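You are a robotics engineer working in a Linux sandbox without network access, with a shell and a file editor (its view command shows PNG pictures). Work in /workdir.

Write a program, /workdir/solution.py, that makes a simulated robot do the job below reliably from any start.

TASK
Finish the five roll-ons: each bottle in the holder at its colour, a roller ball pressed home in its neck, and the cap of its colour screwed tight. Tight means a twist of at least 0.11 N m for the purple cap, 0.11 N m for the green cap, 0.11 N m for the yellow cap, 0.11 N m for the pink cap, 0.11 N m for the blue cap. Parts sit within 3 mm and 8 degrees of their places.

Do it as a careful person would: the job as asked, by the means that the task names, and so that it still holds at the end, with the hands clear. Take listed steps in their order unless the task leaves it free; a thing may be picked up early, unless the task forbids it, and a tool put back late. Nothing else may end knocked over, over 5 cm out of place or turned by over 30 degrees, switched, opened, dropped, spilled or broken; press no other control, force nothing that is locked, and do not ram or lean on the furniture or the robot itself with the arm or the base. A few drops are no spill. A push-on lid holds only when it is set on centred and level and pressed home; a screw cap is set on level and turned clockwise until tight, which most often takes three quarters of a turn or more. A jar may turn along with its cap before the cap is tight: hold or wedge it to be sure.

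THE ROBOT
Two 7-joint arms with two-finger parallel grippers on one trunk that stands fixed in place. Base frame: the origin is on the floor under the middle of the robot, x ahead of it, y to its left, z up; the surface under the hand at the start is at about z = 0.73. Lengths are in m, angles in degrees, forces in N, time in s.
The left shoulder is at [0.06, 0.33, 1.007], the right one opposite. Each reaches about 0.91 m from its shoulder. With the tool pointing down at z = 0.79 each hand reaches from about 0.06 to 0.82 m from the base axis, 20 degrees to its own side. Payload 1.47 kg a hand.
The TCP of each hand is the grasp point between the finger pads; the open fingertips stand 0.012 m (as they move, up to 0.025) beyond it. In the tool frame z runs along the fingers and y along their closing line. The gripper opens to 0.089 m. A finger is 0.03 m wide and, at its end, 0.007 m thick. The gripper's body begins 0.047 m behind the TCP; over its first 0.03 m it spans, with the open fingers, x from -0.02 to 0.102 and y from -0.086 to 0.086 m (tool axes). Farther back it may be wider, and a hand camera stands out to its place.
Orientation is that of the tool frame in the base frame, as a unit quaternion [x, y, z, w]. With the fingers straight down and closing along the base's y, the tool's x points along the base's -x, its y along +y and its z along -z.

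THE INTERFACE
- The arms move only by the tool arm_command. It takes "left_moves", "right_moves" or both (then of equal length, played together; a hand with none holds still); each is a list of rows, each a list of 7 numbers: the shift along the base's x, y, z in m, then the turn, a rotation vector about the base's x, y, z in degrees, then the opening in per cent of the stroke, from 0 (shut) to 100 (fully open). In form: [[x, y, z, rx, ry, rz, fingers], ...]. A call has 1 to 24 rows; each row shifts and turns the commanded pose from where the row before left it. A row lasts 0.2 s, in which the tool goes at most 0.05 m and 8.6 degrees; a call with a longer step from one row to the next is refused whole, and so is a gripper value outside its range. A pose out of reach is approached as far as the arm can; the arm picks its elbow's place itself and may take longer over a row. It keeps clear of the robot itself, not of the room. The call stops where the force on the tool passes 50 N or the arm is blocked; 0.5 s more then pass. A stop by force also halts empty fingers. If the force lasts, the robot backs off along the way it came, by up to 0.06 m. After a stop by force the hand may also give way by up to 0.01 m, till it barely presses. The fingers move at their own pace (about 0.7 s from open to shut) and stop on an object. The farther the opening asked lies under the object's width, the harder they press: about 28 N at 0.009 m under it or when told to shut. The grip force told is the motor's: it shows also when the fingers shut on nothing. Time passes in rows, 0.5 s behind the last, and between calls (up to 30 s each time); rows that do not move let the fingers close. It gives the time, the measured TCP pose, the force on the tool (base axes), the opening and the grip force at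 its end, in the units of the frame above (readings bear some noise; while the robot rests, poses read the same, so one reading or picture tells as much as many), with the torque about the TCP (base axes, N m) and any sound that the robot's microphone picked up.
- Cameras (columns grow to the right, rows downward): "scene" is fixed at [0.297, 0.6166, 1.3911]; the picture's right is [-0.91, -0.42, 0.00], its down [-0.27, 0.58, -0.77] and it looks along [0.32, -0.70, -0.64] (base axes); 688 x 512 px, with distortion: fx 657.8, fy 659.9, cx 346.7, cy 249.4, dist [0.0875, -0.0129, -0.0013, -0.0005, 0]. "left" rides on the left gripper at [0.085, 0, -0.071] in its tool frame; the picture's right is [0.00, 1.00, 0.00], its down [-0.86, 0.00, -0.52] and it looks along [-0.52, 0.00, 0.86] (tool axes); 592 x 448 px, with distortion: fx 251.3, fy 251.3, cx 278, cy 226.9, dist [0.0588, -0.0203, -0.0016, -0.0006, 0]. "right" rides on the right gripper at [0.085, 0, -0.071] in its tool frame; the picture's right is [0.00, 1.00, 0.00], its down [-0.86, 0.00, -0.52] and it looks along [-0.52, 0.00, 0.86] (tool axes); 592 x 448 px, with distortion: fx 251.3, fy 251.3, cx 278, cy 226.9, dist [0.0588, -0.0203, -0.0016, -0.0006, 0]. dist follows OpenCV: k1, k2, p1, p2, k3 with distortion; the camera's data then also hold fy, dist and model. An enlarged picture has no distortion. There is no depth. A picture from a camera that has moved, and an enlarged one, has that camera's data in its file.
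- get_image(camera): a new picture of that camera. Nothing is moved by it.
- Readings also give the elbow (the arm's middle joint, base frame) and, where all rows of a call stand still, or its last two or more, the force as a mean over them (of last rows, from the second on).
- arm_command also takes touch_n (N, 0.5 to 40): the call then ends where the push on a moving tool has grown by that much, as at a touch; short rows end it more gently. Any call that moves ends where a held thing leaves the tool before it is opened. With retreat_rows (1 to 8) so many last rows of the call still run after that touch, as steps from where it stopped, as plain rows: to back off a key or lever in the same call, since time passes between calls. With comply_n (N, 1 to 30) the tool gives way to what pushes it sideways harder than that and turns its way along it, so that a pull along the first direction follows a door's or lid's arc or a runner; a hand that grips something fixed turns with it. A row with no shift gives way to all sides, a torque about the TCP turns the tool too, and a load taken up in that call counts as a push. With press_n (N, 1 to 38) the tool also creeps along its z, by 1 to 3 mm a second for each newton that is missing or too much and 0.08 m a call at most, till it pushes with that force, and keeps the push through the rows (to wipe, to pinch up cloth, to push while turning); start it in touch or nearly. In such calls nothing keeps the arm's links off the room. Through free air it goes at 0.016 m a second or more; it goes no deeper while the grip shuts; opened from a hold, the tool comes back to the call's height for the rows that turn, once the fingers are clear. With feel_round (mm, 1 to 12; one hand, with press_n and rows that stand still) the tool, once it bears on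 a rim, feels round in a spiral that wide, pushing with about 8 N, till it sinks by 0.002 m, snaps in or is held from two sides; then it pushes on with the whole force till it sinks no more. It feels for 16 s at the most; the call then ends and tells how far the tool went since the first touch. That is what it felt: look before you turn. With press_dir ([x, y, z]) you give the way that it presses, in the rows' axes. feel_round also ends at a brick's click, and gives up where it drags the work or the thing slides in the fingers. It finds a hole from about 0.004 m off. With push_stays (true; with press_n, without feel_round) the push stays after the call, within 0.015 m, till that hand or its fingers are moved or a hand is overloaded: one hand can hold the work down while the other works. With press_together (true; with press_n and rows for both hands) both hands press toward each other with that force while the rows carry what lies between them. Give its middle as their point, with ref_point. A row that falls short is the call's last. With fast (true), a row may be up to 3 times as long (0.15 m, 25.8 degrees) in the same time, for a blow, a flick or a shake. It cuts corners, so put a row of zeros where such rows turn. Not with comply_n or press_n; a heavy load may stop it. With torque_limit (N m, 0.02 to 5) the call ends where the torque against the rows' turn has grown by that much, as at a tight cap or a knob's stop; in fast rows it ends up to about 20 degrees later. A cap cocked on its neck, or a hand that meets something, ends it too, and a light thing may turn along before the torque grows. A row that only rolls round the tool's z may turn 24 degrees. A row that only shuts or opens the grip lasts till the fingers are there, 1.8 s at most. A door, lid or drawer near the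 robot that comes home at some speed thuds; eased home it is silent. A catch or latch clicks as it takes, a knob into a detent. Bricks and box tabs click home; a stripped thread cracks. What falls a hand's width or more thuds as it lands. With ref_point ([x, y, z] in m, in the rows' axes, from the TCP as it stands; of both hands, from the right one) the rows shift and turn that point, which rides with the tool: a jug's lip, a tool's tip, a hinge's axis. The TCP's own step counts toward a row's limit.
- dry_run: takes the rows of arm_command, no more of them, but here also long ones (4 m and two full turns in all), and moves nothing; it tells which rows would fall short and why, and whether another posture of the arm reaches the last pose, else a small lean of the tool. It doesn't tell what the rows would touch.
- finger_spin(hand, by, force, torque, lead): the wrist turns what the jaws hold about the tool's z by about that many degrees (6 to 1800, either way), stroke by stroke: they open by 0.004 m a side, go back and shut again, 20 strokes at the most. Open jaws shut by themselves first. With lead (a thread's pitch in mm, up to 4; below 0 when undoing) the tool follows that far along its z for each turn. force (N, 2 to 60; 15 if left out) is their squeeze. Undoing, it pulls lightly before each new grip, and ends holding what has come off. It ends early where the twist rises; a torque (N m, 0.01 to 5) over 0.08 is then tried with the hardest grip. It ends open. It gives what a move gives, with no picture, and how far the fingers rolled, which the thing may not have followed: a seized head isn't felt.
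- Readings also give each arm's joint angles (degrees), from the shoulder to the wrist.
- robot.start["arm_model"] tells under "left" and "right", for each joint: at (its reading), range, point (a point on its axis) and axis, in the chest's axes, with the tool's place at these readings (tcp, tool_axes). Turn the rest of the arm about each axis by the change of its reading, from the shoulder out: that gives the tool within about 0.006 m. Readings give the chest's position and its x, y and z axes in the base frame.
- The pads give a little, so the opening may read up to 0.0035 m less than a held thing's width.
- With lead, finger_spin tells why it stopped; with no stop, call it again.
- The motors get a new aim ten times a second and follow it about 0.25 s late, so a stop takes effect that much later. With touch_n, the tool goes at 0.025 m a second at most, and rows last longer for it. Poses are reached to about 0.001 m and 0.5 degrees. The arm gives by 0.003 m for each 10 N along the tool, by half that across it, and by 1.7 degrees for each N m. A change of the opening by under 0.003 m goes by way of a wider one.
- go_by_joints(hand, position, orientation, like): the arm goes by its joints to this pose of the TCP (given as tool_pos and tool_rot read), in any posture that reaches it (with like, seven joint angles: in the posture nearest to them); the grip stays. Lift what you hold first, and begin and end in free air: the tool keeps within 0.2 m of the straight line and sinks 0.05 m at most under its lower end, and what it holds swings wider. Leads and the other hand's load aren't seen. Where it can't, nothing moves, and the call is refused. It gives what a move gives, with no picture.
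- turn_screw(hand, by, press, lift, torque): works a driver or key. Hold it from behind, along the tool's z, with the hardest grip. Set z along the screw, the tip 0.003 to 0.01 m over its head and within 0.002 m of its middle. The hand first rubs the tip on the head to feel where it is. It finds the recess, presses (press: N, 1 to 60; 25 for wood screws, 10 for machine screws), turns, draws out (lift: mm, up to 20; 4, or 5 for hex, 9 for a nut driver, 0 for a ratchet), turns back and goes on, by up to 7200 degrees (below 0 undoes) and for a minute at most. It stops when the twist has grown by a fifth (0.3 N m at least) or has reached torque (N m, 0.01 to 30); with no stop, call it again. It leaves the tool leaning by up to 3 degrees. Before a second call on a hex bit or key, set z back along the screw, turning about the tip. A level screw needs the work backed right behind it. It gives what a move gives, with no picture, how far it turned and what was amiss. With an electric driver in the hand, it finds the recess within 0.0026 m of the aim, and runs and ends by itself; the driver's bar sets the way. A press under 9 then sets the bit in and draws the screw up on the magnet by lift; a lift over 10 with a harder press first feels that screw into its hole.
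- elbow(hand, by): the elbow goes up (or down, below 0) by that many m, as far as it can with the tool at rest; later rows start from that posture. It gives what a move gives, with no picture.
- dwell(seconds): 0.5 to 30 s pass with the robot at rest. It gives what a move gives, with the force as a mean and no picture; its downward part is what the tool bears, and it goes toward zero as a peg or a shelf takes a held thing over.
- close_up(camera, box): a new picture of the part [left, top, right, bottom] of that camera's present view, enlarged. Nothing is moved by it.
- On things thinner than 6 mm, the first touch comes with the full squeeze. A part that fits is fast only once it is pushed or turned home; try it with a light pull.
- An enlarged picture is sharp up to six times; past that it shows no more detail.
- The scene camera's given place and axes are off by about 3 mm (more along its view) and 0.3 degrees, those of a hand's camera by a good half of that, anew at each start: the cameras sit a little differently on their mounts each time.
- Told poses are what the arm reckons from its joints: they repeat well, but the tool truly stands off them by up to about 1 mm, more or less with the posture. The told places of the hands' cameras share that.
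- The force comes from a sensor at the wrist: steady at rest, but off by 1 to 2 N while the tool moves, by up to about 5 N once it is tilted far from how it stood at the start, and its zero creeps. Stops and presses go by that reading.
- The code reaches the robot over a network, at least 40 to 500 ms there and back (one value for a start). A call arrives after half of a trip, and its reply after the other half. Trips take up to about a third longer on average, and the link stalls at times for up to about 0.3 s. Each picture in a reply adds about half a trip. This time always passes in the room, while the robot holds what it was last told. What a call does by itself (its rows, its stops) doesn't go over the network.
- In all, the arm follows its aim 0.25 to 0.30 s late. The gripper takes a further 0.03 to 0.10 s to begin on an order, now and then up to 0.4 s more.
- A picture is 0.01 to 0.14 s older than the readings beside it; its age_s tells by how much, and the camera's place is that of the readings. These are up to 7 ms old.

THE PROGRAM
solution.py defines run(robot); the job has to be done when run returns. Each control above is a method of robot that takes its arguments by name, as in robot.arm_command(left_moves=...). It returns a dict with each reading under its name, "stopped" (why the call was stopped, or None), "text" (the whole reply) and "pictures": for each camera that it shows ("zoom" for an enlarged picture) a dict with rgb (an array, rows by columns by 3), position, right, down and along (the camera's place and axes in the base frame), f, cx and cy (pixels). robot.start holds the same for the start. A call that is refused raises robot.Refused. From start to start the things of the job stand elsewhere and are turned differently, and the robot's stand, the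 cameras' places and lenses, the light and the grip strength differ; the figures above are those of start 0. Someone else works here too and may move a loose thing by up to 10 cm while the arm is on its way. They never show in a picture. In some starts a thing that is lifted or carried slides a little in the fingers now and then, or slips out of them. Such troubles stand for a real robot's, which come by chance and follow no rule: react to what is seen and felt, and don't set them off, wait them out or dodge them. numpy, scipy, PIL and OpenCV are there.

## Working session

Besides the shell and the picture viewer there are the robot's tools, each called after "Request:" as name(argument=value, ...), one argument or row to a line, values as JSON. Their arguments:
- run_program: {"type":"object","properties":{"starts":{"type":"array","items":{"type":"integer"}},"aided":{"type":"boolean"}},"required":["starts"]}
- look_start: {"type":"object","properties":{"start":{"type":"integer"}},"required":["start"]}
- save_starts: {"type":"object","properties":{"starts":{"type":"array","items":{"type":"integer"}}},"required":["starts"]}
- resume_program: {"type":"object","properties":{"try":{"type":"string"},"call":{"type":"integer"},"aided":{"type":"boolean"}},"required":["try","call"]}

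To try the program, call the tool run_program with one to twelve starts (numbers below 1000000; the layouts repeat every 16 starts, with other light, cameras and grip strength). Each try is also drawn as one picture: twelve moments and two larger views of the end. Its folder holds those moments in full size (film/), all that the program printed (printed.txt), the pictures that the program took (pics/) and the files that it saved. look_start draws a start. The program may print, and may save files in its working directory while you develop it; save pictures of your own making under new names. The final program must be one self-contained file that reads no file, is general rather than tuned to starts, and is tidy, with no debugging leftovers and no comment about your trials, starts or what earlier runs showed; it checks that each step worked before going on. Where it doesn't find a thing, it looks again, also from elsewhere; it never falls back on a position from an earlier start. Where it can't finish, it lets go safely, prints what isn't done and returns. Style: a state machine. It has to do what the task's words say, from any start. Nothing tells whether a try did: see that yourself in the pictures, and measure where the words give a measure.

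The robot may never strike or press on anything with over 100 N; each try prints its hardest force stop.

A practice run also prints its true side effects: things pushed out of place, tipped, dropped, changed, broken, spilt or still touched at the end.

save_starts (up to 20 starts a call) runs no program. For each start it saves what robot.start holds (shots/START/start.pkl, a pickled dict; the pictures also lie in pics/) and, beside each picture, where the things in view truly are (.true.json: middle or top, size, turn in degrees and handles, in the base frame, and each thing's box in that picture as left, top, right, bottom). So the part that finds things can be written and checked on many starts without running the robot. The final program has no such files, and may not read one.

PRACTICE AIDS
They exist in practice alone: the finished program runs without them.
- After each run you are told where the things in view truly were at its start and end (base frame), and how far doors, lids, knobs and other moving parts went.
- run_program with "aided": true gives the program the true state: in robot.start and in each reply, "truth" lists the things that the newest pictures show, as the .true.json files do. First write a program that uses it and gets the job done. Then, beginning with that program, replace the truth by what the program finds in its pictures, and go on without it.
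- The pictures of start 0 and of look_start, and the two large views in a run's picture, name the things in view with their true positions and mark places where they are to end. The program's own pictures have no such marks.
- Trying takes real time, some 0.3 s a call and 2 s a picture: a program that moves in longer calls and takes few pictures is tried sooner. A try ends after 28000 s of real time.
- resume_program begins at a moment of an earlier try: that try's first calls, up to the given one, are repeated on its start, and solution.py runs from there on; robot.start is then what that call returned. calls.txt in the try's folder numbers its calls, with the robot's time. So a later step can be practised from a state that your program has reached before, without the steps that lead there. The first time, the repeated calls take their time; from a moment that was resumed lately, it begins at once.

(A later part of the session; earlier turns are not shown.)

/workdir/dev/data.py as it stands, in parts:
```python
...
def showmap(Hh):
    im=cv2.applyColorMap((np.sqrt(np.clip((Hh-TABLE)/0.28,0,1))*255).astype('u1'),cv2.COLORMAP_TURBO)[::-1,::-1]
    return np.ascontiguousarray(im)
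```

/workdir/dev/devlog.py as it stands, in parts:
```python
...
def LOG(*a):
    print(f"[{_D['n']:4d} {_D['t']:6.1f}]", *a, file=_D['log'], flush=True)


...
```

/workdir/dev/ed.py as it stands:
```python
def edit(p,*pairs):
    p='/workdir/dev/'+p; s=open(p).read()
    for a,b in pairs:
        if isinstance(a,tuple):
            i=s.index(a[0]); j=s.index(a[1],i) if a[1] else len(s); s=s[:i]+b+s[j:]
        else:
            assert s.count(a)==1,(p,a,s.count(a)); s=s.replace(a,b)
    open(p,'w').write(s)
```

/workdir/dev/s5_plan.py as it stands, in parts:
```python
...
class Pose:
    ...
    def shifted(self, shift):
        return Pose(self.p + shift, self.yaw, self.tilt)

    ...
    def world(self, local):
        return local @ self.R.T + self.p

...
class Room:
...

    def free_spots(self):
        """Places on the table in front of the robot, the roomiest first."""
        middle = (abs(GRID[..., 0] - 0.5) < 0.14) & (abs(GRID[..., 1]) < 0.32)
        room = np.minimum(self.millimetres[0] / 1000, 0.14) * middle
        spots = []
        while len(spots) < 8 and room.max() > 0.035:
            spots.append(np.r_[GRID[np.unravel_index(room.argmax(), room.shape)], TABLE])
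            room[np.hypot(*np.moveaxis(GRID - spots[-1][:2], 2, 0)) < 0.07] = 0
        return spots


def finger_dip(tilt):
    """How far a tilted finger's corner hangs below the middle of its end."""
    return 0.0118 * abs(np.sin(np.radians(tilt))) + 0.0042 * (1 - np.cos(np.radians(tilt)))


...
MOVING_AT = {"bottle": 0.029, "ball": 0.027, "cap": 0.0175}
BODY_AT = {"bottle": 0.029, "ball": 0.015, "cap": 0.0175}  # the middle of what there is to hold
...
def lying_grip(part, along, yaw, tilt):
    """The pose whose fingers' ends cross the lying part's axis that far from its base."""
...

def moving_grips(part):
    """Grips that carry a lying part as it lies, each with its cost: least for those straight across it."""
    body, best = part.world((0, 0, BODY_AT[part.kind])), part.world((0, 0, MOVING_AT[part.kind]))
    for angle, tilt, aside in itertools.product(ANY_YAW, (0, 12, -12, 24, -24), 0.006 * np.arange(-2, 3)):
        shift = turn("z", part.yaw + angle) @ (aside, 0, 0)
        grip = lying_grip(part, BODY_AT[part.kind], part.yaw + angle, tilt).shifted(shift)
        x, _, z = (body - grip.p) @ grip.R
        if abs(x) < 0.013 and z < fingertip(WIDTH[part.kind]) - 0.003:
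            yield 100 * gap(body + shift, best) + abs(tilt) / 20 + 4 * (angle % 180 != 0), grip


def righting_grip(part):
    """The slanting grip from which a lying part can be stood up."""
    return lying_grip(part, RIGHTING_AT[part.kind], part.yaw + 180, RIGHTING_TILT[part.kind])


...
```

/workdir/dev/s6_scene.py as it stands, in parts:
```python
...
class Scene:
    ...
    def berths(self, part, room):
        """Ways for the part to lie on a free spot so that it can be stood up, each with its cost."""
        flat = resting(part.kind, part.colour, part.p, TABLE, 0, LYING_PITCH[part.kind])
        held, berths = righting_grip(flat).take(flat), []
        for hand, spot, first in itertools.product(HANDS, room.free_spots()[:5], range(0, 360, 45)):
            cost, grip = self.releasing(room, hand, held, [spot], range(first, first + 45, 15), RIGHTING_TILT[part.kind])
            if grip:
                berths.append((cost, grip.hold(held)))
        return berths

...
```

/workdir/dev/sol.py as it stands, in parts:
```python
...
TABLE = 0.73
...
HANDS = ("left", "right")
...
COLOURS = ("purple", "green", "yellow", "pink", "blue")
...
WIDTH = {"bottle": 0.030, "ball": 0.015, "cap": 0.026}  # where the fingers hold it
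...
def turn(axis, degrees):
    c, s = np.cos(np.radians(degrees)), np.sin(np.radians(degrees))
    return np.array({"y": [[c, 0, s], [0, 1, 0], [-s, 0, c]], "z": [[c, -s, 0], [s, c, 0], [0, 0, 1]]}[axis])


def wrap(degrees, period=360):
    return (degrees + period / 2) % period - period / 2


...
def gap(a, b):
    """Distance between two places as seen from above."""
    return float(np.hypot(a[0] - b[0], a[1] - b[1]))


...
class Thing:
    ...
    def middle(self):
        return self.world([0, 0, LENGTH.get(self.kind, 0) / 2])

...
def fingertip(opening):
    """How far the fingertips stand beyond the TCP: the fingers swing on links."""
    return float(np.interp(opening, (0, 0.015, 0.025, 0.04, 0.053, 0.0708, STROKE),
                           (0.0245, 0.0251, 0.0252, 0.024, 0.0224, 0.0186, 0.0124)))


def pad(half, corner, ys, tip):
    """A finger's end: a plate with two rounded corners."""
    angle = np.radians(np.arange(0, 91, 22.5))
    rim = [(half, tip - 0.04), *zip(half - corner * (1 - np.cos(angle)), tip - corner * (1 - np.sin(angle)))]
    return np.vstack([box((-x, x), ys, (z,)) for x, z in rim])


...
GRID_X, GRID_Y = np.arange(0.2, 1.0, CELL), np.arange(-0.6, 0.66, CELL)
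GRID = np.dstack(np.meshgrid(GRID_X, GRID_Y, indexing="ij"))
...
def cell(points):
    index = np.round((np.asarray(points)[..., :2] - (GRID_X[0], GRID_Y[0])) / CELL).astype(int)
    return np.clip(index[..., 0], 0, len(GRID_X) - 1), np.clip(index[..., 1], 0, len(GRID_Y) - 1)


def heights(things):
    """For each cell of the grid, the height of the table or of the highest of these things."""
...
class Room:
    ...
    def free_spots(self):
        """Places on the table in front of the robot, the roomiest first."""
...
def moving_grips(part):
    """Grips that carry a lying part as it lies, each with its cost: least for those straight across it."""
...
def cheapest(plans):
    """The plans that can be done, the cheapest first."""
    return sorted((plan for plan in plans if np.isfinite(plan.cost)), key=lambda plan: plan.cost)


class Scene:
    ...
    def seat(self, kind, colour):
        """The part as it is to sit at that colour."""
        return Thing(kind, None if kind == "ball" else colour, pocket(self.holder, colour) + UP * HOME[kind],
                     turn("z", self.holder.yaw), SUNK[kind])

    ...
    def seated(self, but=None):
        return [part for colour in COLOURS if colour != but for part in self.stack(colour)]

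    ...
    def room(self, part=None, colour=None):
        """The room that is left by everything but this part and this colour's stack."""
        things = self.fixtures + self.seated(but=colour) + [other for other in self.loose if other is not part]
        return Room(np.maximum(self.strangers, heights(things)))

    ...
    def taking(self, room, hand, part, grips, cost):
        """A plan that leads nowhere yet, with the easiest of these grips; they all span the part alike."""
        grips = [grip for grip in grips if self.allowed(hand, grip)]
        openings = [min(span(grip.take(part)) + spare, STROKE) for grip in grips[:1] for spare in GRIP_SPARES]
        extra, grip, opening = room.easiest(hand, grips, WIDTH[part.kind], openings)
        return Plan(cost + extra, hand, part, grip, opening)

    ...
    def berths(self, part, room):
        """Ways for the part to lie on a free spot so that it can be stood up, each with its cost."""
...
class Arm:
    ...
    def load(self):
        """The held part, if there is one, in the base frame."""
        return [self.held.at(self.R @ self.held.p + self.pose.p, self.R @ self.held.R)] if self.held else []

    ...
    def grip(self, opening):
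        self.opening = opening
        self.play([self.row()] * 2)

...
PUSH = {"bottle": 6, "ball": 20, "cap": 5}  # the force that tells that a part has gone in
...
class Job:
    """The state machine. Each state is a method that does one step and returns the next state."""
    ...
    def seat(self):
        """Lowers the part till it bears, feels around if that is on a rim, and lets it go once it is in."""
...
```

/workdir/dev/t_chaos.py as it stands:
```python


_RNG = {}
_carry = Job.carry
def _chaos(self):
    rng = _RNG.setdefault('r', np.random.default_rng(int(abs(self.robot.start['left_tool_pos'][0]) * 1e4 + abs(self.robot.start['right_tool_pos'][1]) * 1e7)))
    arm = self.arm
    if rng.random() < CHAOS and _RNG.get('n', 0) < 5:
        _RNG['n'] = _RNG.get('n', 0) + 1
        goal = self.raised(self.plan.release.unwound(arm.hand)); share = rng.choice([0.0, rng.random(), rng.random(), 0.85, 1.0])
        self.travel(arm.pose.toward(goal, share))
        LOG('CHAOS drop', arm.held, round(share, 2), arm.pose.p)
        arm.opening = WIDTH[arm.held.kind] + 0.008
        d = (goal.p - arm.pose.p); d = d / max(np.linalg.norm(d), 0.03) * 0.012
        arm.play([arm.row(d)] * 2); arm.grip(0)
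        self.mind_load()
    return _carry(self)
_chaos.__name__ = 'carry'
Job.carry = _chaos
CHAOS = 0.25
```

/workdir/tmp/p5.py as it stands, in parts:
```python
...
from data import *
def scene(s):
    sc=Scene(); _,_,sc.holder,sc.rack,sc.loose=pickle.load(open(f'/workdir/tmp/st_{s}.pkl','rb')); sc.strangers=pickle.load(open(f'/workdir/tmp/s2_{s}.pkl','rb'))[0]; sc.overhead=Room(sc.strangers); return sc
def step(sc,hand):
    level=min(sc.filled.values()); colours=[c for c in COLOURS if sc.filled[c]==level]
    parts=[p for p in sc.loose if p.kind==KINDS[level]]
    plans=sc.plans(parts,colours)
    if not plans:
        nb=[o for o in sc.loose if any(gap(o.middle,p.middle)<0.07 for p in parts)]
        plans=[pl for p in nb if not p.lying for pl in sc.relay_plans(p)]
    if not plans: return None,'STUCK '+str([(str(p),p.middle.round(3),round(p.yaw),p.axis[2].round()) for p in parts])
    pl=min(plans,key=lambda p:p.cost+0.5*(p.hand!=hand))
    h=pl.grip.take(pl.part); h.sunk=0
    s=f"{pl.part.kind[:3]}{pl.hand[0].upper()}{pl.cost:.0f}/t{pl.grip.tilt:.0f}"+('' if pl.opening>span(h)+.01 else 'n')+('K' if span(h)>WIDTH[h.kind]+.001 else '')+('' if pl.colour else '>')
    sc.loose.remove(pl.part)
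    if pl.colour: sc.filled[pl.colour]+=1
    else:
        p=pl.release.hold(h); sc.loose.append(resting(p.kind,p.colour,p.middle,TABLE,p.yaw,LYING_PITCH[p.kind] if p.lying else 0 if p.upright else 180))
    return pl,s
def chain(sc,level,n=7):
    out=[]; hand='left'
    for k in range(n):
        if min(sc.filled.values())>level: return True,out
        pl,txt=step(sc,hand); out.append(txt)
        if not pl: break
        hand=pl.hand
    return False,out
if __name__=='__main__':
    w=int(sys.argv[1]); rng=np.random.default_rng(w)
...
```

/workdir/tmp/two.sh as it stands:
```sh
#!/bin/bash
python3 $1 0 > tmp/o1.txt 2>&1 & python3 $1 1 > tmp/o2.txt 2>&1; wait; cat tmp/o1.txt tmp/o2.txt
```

```bash
cd /workdir && cat > tmp/p8.py <<'EOF'
from p5 import *
bad=pickle.load(open('tmp/bad_1.pkl','rb'))+pickle.load(open('tmp/bad_0.pkl','rb')); ims=[]
for s,p in bad:
    sc=scene(s); sc.loose=[q for q in sc.loose if q.kind=='cap']+[p]; sc.filled={c:2 for c in COLOURS}; room=sc.room(p)
    if p.lying:
        G=list(moving_grips(p)); T=[cheapest(sc.taking(room,h,p,[g],c) for c,g in G) for h in HANDS]
        print(s,p.middle[:2].round(3),[len(t) for t in T],[(round(wrap(q.grip.yaw)),q.grip.tilt) for t in T for q in t[:5]],'berths',len(sc.berths(p,room)),[q[:2].round(2).tolist() for q in room.free_spots()[:5]])
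    a=showmap(np.maximum(sc.strangers,heights(sc.fixtures+sc.seated()+sc.loose))); i,j=cell(p.middle); i,j=len(GRID_X)-1-i,len(GRID_Y)-1-j
    a=np.pad(a,((60,60),(60,60),(0,0)))[i:i+120,j:j+120]; ims.append(np.pad(cv2.resize(a,None,fx=3,fy=3,interpolation=0),((2,2),(2,2),(0,0)),constant_values=255))
ims+=[ims[0]*0]*(-len(ims)%5)
cv2.imwrite('tmp/a.png',np.vstack([np.hstack(ims[i:i+5]) for i in range(0,len(ims),5)]))
EOF
python3 tmp/p8.py
```

```text
0 [ 0.691 -0.052] [0, 0] [] berths 32 [[0.36, -0.14], [0.36, -0.07], [0.36, 0.0], [0.36, 0.07], [0.36, 0.14]]
3 [ 0.76  -0.138] [0, 0] [] berths 14 [[0.36, -0.32], [0.36, 0.21], [0.36, 0.28], [0.42, 0.24], [0.61, 0.22]]
6 [ 0.84  -0.032] [0, 0] [] berths 16 [[0.44, 0.17], [0.44, 0.24], [0.44, 0.31], [0.5, 0.27], [0.43, -0.32]]
3 [ 0.698 -0.046] [0, 0] [] berths 14 [[0.36, -0.32], [0.36, 0.21], [0.36, 0.28], [0.42, 0.24], [0.61, 0.22]]
5 [ 0.67  -0.198] [0, 238] [(-28, 0), (-28, 0), (-28, 12), (-28, 0), (-28, 12)] berths 12 [[0.36, 0.25], [0.42, 0.29], [0.61, 0.27], [0.49, 0.28], [0.64, 0.21]]
5 [ 0.678 -0.241] [0, 235] [(-65, 0), (115, 0), (-65, 0), (-65, 12), (115, -12)] berths 12 [[0.36, 0.25], [0.42, 0.29], [0.61, 0.27], [0.49, 0.28], [0.64, 0.21]]
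13 [0.758 0.067] [0, 0] [] berths 15 [[0.36, -0.32], [0.36, -0.25], [0.36, 0.12], [0.36, 0.19], [0.36, 0.26]]
4 [ 0.763 -0.041] [0, 0] [] berths 18 [[0.36, 0.27], [0.53, 0.22], [0.59, 0.18], [0.64, 0.23], [0.43, 0.26]]
15 [ 0.67  -0.061] [0, 0] [] berths 28 [[0.36, -0.06], [0.36, 0.01], [0.36, 0.08], [0.36, 0.15], [0.36, 0.22]]
11 [0.669 0.277] [238, 0] [(-25, 0), (-25, 0), (-25, 12), (-25, 0), (-25, 12)] berths 13 [[0.36, -0.3], [0.41, -0.25], [0.46, -0.3], [0.5, -0.25], [0.55, -0.3]]
0 [ 0.699 -0.105] [0, 0] [] berths 32 [[0.36, -0.14], [0.36, -0.07], [0.36, 0.0], [0.36, 0.07], [0.36, 0.14]]
6 [ 0.846 -0.027] [0, 0] [] berths 16 [[0.44, 0.17], [0.44, 0.24], [0.44, 0.31], [0.5, 0.27], [0.43, -0.32]]
```

View /workdir/tmp/a.png

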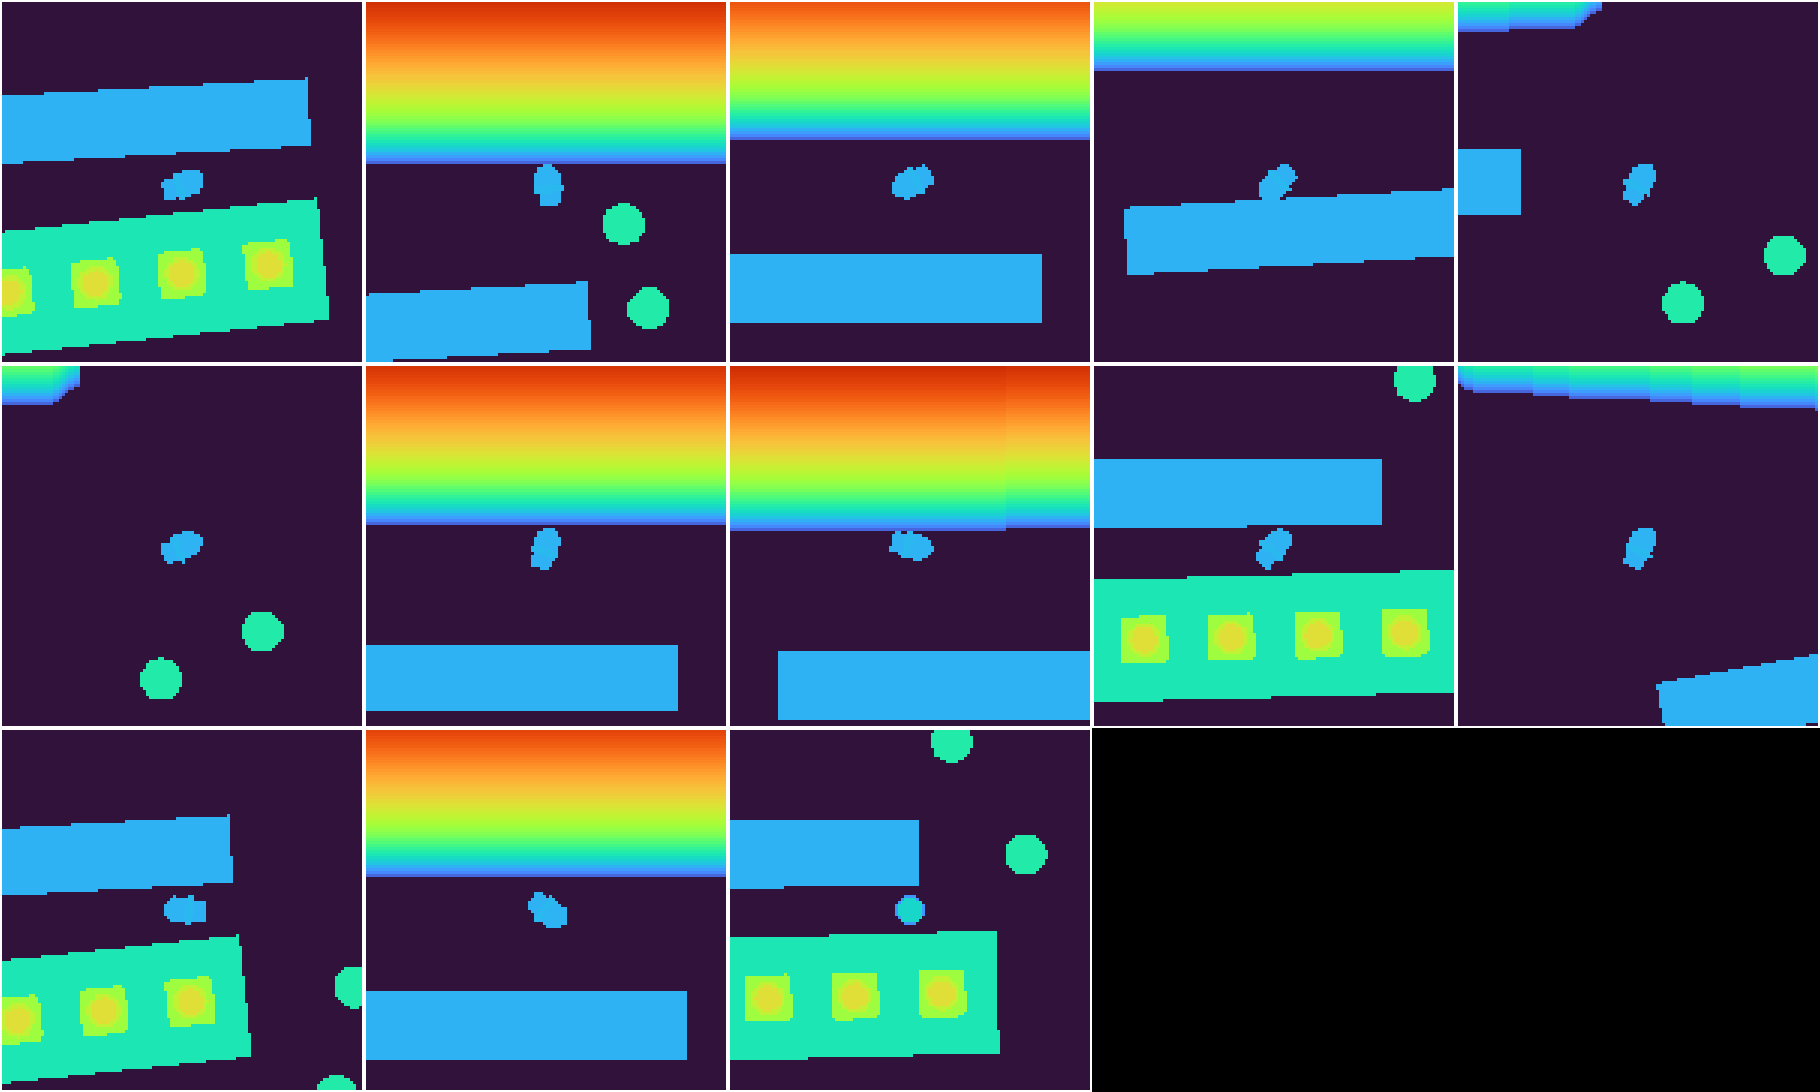

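```bash
cd /workdir/dev && cat > /tmp/e.py <<'EOF'
from ed import edit
edit('s5_plan.py',
 (('    def free_spots','def finger_dip'),'''    def free_spots(self):
        """The roomiest places on the table in front of the robot, on its left and on its right."""
        middle = (abs(GRID[..., 0] - 0.5) < 0.14) & (abs(GRID[..., 1]) < 0.32)
        room, spots = np.minimum(self.millimetres[0] / 1000, 0.14) * middle, []
        for side in (1, -1) * 4:
            half = room * (side * GRID[..., 1] > 0)
            if half.max() > 0.035:
                spots.append(np.r_[GRID[np.unravel_index(half.argmax(), half.shape)], TABLE])
                room[np.hypot(*np.moveaxis(GRID - spots[-1][:2], 2, 0)) < 0.07] = 0
        return spots


'''),
 (('def moving_grips(part):','def righting_grip'),'''def moving_grips(part):
    """Grips that carry a lying part as it lies, each with its cost: least for those straight across it."""
    body, best = part.world((0, 0, BODY_AT[part.kind])), part.world((0, 0, MOVING_AT[part.kind]))
    for angle, tilt in itertools.product(range(0, 360, 6), range(-36, 37, 12)):
        centred = lying_grip(part, BODY_AT[part.kind], part.yaw + angle, tilt)
        for shift in np.outer(0.006 * np.arange(-2, 3), turn("z", centred.yaw)[:, 0]):
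            x, _, z = (body - shift - centred.p) @ centred.R
            if abs(x) < 0.013 and z < fingertip(WIDTH[part.kind]) - 0.003:
                yield 100 * gap(body + shift, best) + abs(tilt) / 20 + 4 * (angle % 180 != 0), centred.shifted(shift)


'''))
edit('s6_scene.py',
 ('room.free_spots()[:5], range(0, 360, 45))','room.free_spots(), range(0, 360, 45))'))
EOF
PYTHONPATH=. python3 /tmp/e.py && ./build.sh && cd .. && cat > tmp/p9.py <<'EOF'
from p5 import *
for s,p in pickle.load(open('tmp/bad_1.pkl','rb'))[int(sys.argv[1])::2]:
    sc=scene(s); sc.loose=[q for q in sc.loose if q.kind=='cap']+[p]; sc.filled={c:2-(c=='pink') for c in COLOURS}; t0=time.time(); print(s,p.middle[:2].round(3),chain(sc,1)[1][-3:],round(time.time()-t0,1))
EOF
tmp/two.sh tmp/p9.py | cut -c1-120; sed -i 's/^def scene(s):/def scene_old(s):/; s/^def step(sc,hand):/def step_old(sc,hand):/; s/^if __name__/from p5 import scene,step\nif __name__/' tmp/p4.py; (python3 tmp/p4.py 0 1 2 3 4 5 6 7 > tmp/o1.txt &  python3 tmp/p4.py 8 9 10 11 12 13 14 15 > tmp/o2.txt; wait; cat tmp/o1.txt tmp/o2.txt)
```

```text
0 [ 0.691 -0.052] ['balR31/t0K>', 'balR16/t59>', 'balR0/t0'] 2.5
6 [ 0.84  -0.032] ["STUCK [('roller ball', array([ 0.84 , -0.032,  0.738]), 119, np.float64(-0.0))]"] 0.4
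5 [ 0.67  -0.198] ['balR22/t0>', 'balL16/t59>', 'balL0/t0'] 1.7
13 [0.758 0.067] ["STUCK [('roller ball', array([0.758, 0.067, 0.738]), -16, np.float64(-0.0))]"] 0.4
15 [ 0.67  -0.061] ["STUCK [('roller ball', array([ 0.67 , -0.061,  0.738]), -39, np.float64(-0.0))]"] 0.5
0 [ 0.699 -0.105] ["STUCK [('roller ball', array([ 0.699, -0.105,  0.738]), 83, np.float64(-0.0))]"] 0.5
3 [ 0.76  -0.138] ['capR4/t8>', "STUCK [('roller ball', array([ 0.76 , -0.138,  0.738]), 7, np.float64(-0.0))]"] 1.9
3 [ 0.698 -0.046] ['balR33/t12K>', 'balL17/t59>', 'balL0/t0'] 1.6
5 [ 0.678 -0.241] ['balR22/t0>', 'balL16/t59>', 'balL0/t0'] 1.6
4 [ 0.763 -0.041] ["STUCK [('roller ball', array([ 0.763, -0.041,  0.738]), -104, np.float64(-0.0))]"] 0.4
11 [0.669 0.277] ['balL22/t0>', 'balL16/t59>', 'balL0/t0'] 1.6
6 [ 0.846 -0.027] ['balR36/t36K>', 'balL16/t59>', 'balL0/t0'] 1.3
0 19s botL0/t0 botL0/t0 botL1/t8 botL1/t16 botL1/t16 balL1/t24 balR1/t16 balR1/t16 balR2/t31 balL16/t59> balR0/t0 capR0/t0 capR0/t0 capR0/t0 capR0/t8 capR0/t8
1 16s botL0/t0 botL0/t0 botL0/t0 botL1/t0 botL3/t31 balL0/t0 balL0/t8 balL1/t8 balL1/t16 balR1/t16 capR0/t0 capR0/t0 capR0/t0 capR0/t0 capR0/t8
2 16s botL0/t0 botL0/t0 botL0/t0 botL0/t0 botL1/t8 balL0/t0 balL0/t0 balL0/t8 balR0/t0 balR1/t8 capR0/t0 capR0/t0 capR0/t0 capR0/t0 capR0/t0
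3 15s botL0/t0 botL0/t0 botL0/t0 botL0/t0 botL0/t0 balL0/t0 balL0/t0 balR0/t0 balR1/t8 balR1/t16 capR0/t0 capR0/t0 capR0/t0 capR0/t0 capR1/t8
4 15s botL0/t0 botL0/t0 botL0/t0 botL0/t0 botL0/t0 balL0/t8 balR0/t0 balR0/t8 balR1/t16 balR1/t16 capR0/t0 capR0/t0 capR0/t0 capR0/t0 capR0/t0
5 15s botL0/t0 botL0/t0 botL0/t0 botL0/t0 botL0/t0 balL0/t0 balL0/t0 balL0/t8 balR0/t0 balR0/t0 capR0/t0 capR0/t0 capR0/t0 capR0/t0 capR0/t0
6 14s botL0/t0 botL0/t0 botL0/t0 botL1/t0 botL2/t16 balL0/t8 balR0/t8 balR1/t16 balR2/t31 balR4/t37 capR0/t0 capR0/t0 capR0/t0 capR0/t8 capR1/t8
7 14s botL0/t0 botL0/t0 botL0/t0 botL0/t0 botL1/t16 balL0/t0 balL0/t8 balL1/t16 balR0/t8 balR1/t16 capR0/t0 capR0/t0 capR0/t0 capR0/t0 capR0/t0
8 16s botL0/t0 botL0/t0 botL1/t0 botL0/t0 botL1/t8 balL0/t0 balR0/t0 balR1/t24 balR2/t16 balR4/t16 capR0/t0 capR0/t0 capR0/t0 capR0/t8 capR0/t8
9 16s botL0/t0 botL0/t0 botL0/t0 botL0/t0 botL0/t0 balL0/t0 balL0/t8 balL1/t16 balR1/t16 balR1/t16 capR0/t0 capR0/t0 capR0/t0 capR0/t0 capR0/t0
10 19s botL0/t0 botL0/t0 botL0/t0 botL0/t0 botL3/t31 balL0/t0 balR0/t0 balR0/t0 balL1/t16 balL22/t0> balR16/t59> balR0/t0 capR0/t0 capR0/t0 capR0/t0 capR0/t0 capR0/t0
11 18s botL0/t0 botL0/t0 botL0/t0 botL0/t0 botL1/t0 balL0/t0 balL0/t0 balL0/t0 balL0/t0 balL25/t0> balL16/t59> balL0/t0 capL0/t0 capL0/t0 capL0/t0 capL0/t8 capL0/t8
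12 14s botL0/t0 botL0/t0 botL1/t0 botL1/t0 botL0/t0 balL0/t0 balL0/t0 balL1/t16 balR0/t8 balR1/t16 capR0/t0 capR0/t0 capR0/t0 capR0/t0 capR0/t0
13 15s botL0/t0 botL0/t0 botL0/t0 botL0/t0 botL1/t0 balL0/t8 balL1/t8 balL1/t16 balL1/t24 balR1/t8 capR0/t0 capR0/t0 capR0/t0 capR0/t8 capR1/t16
14 14s botL0/t0 botL0/t0 botL0/t0 botL0/t0 botL0/t0 balL0/t0 balL0/t0 balL1/t16 balL1/t24 balL4/t8 capL0/t0 capR0/t0 capR0/t0 capR0/t0 capR0/t8
15 14s botL0/t0 botL1/t8 botL1/t8 botL1/t16 botL1/t16 balL0/t8 balL1/t16 balR1/t8 balR0/t8 balL1/t24 capL0/t0 capR0/t0 capR0/t0 capR0/t8 capR1/t16
```

```bash
cd /workdir && cat >> dev/t_chaos.py <<'EOF'


def _rng(self):
    return _RNG.setdefault('q', np.random.default_rng(int(abs(self.robot.start['left_tool_pos'][1]) * 1e4 + abs(self.robot.start['right_tool_pos'][0]) * 1e7)))


_seat = Job.seat
def _soft(self):
    soft = self.arm.held.kind == 'ball' and _rng(self).random() < 0.2
    if soft: LOG('CHAOS soft seat'); PUSH['ball'] = 4
    try: return _seat(self)
    finally: PUSH['ball'] = 20
_soft.__name__ = 'seat'
Job.seat = _soft

_screw = Job.screw
def _undo(self):
    r = _screw(self)
    if not _RNG.get('undone') and _rng(self).random() < 0.15:
        _RNG['undone'] = True; LOG('CHAOS retake')
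        self.top = self.scene.seat('cap', self.colour)
        return self.retake
    return r
_undo.__name__ = 'screw'
Job.screw = _undo
CHAOS = 0.2
EOF
cat dev/sol.py dev/devlog.py dev/t_chaos.py > solution.py && python3 -c "import solution"
```

```text
(no output)
```

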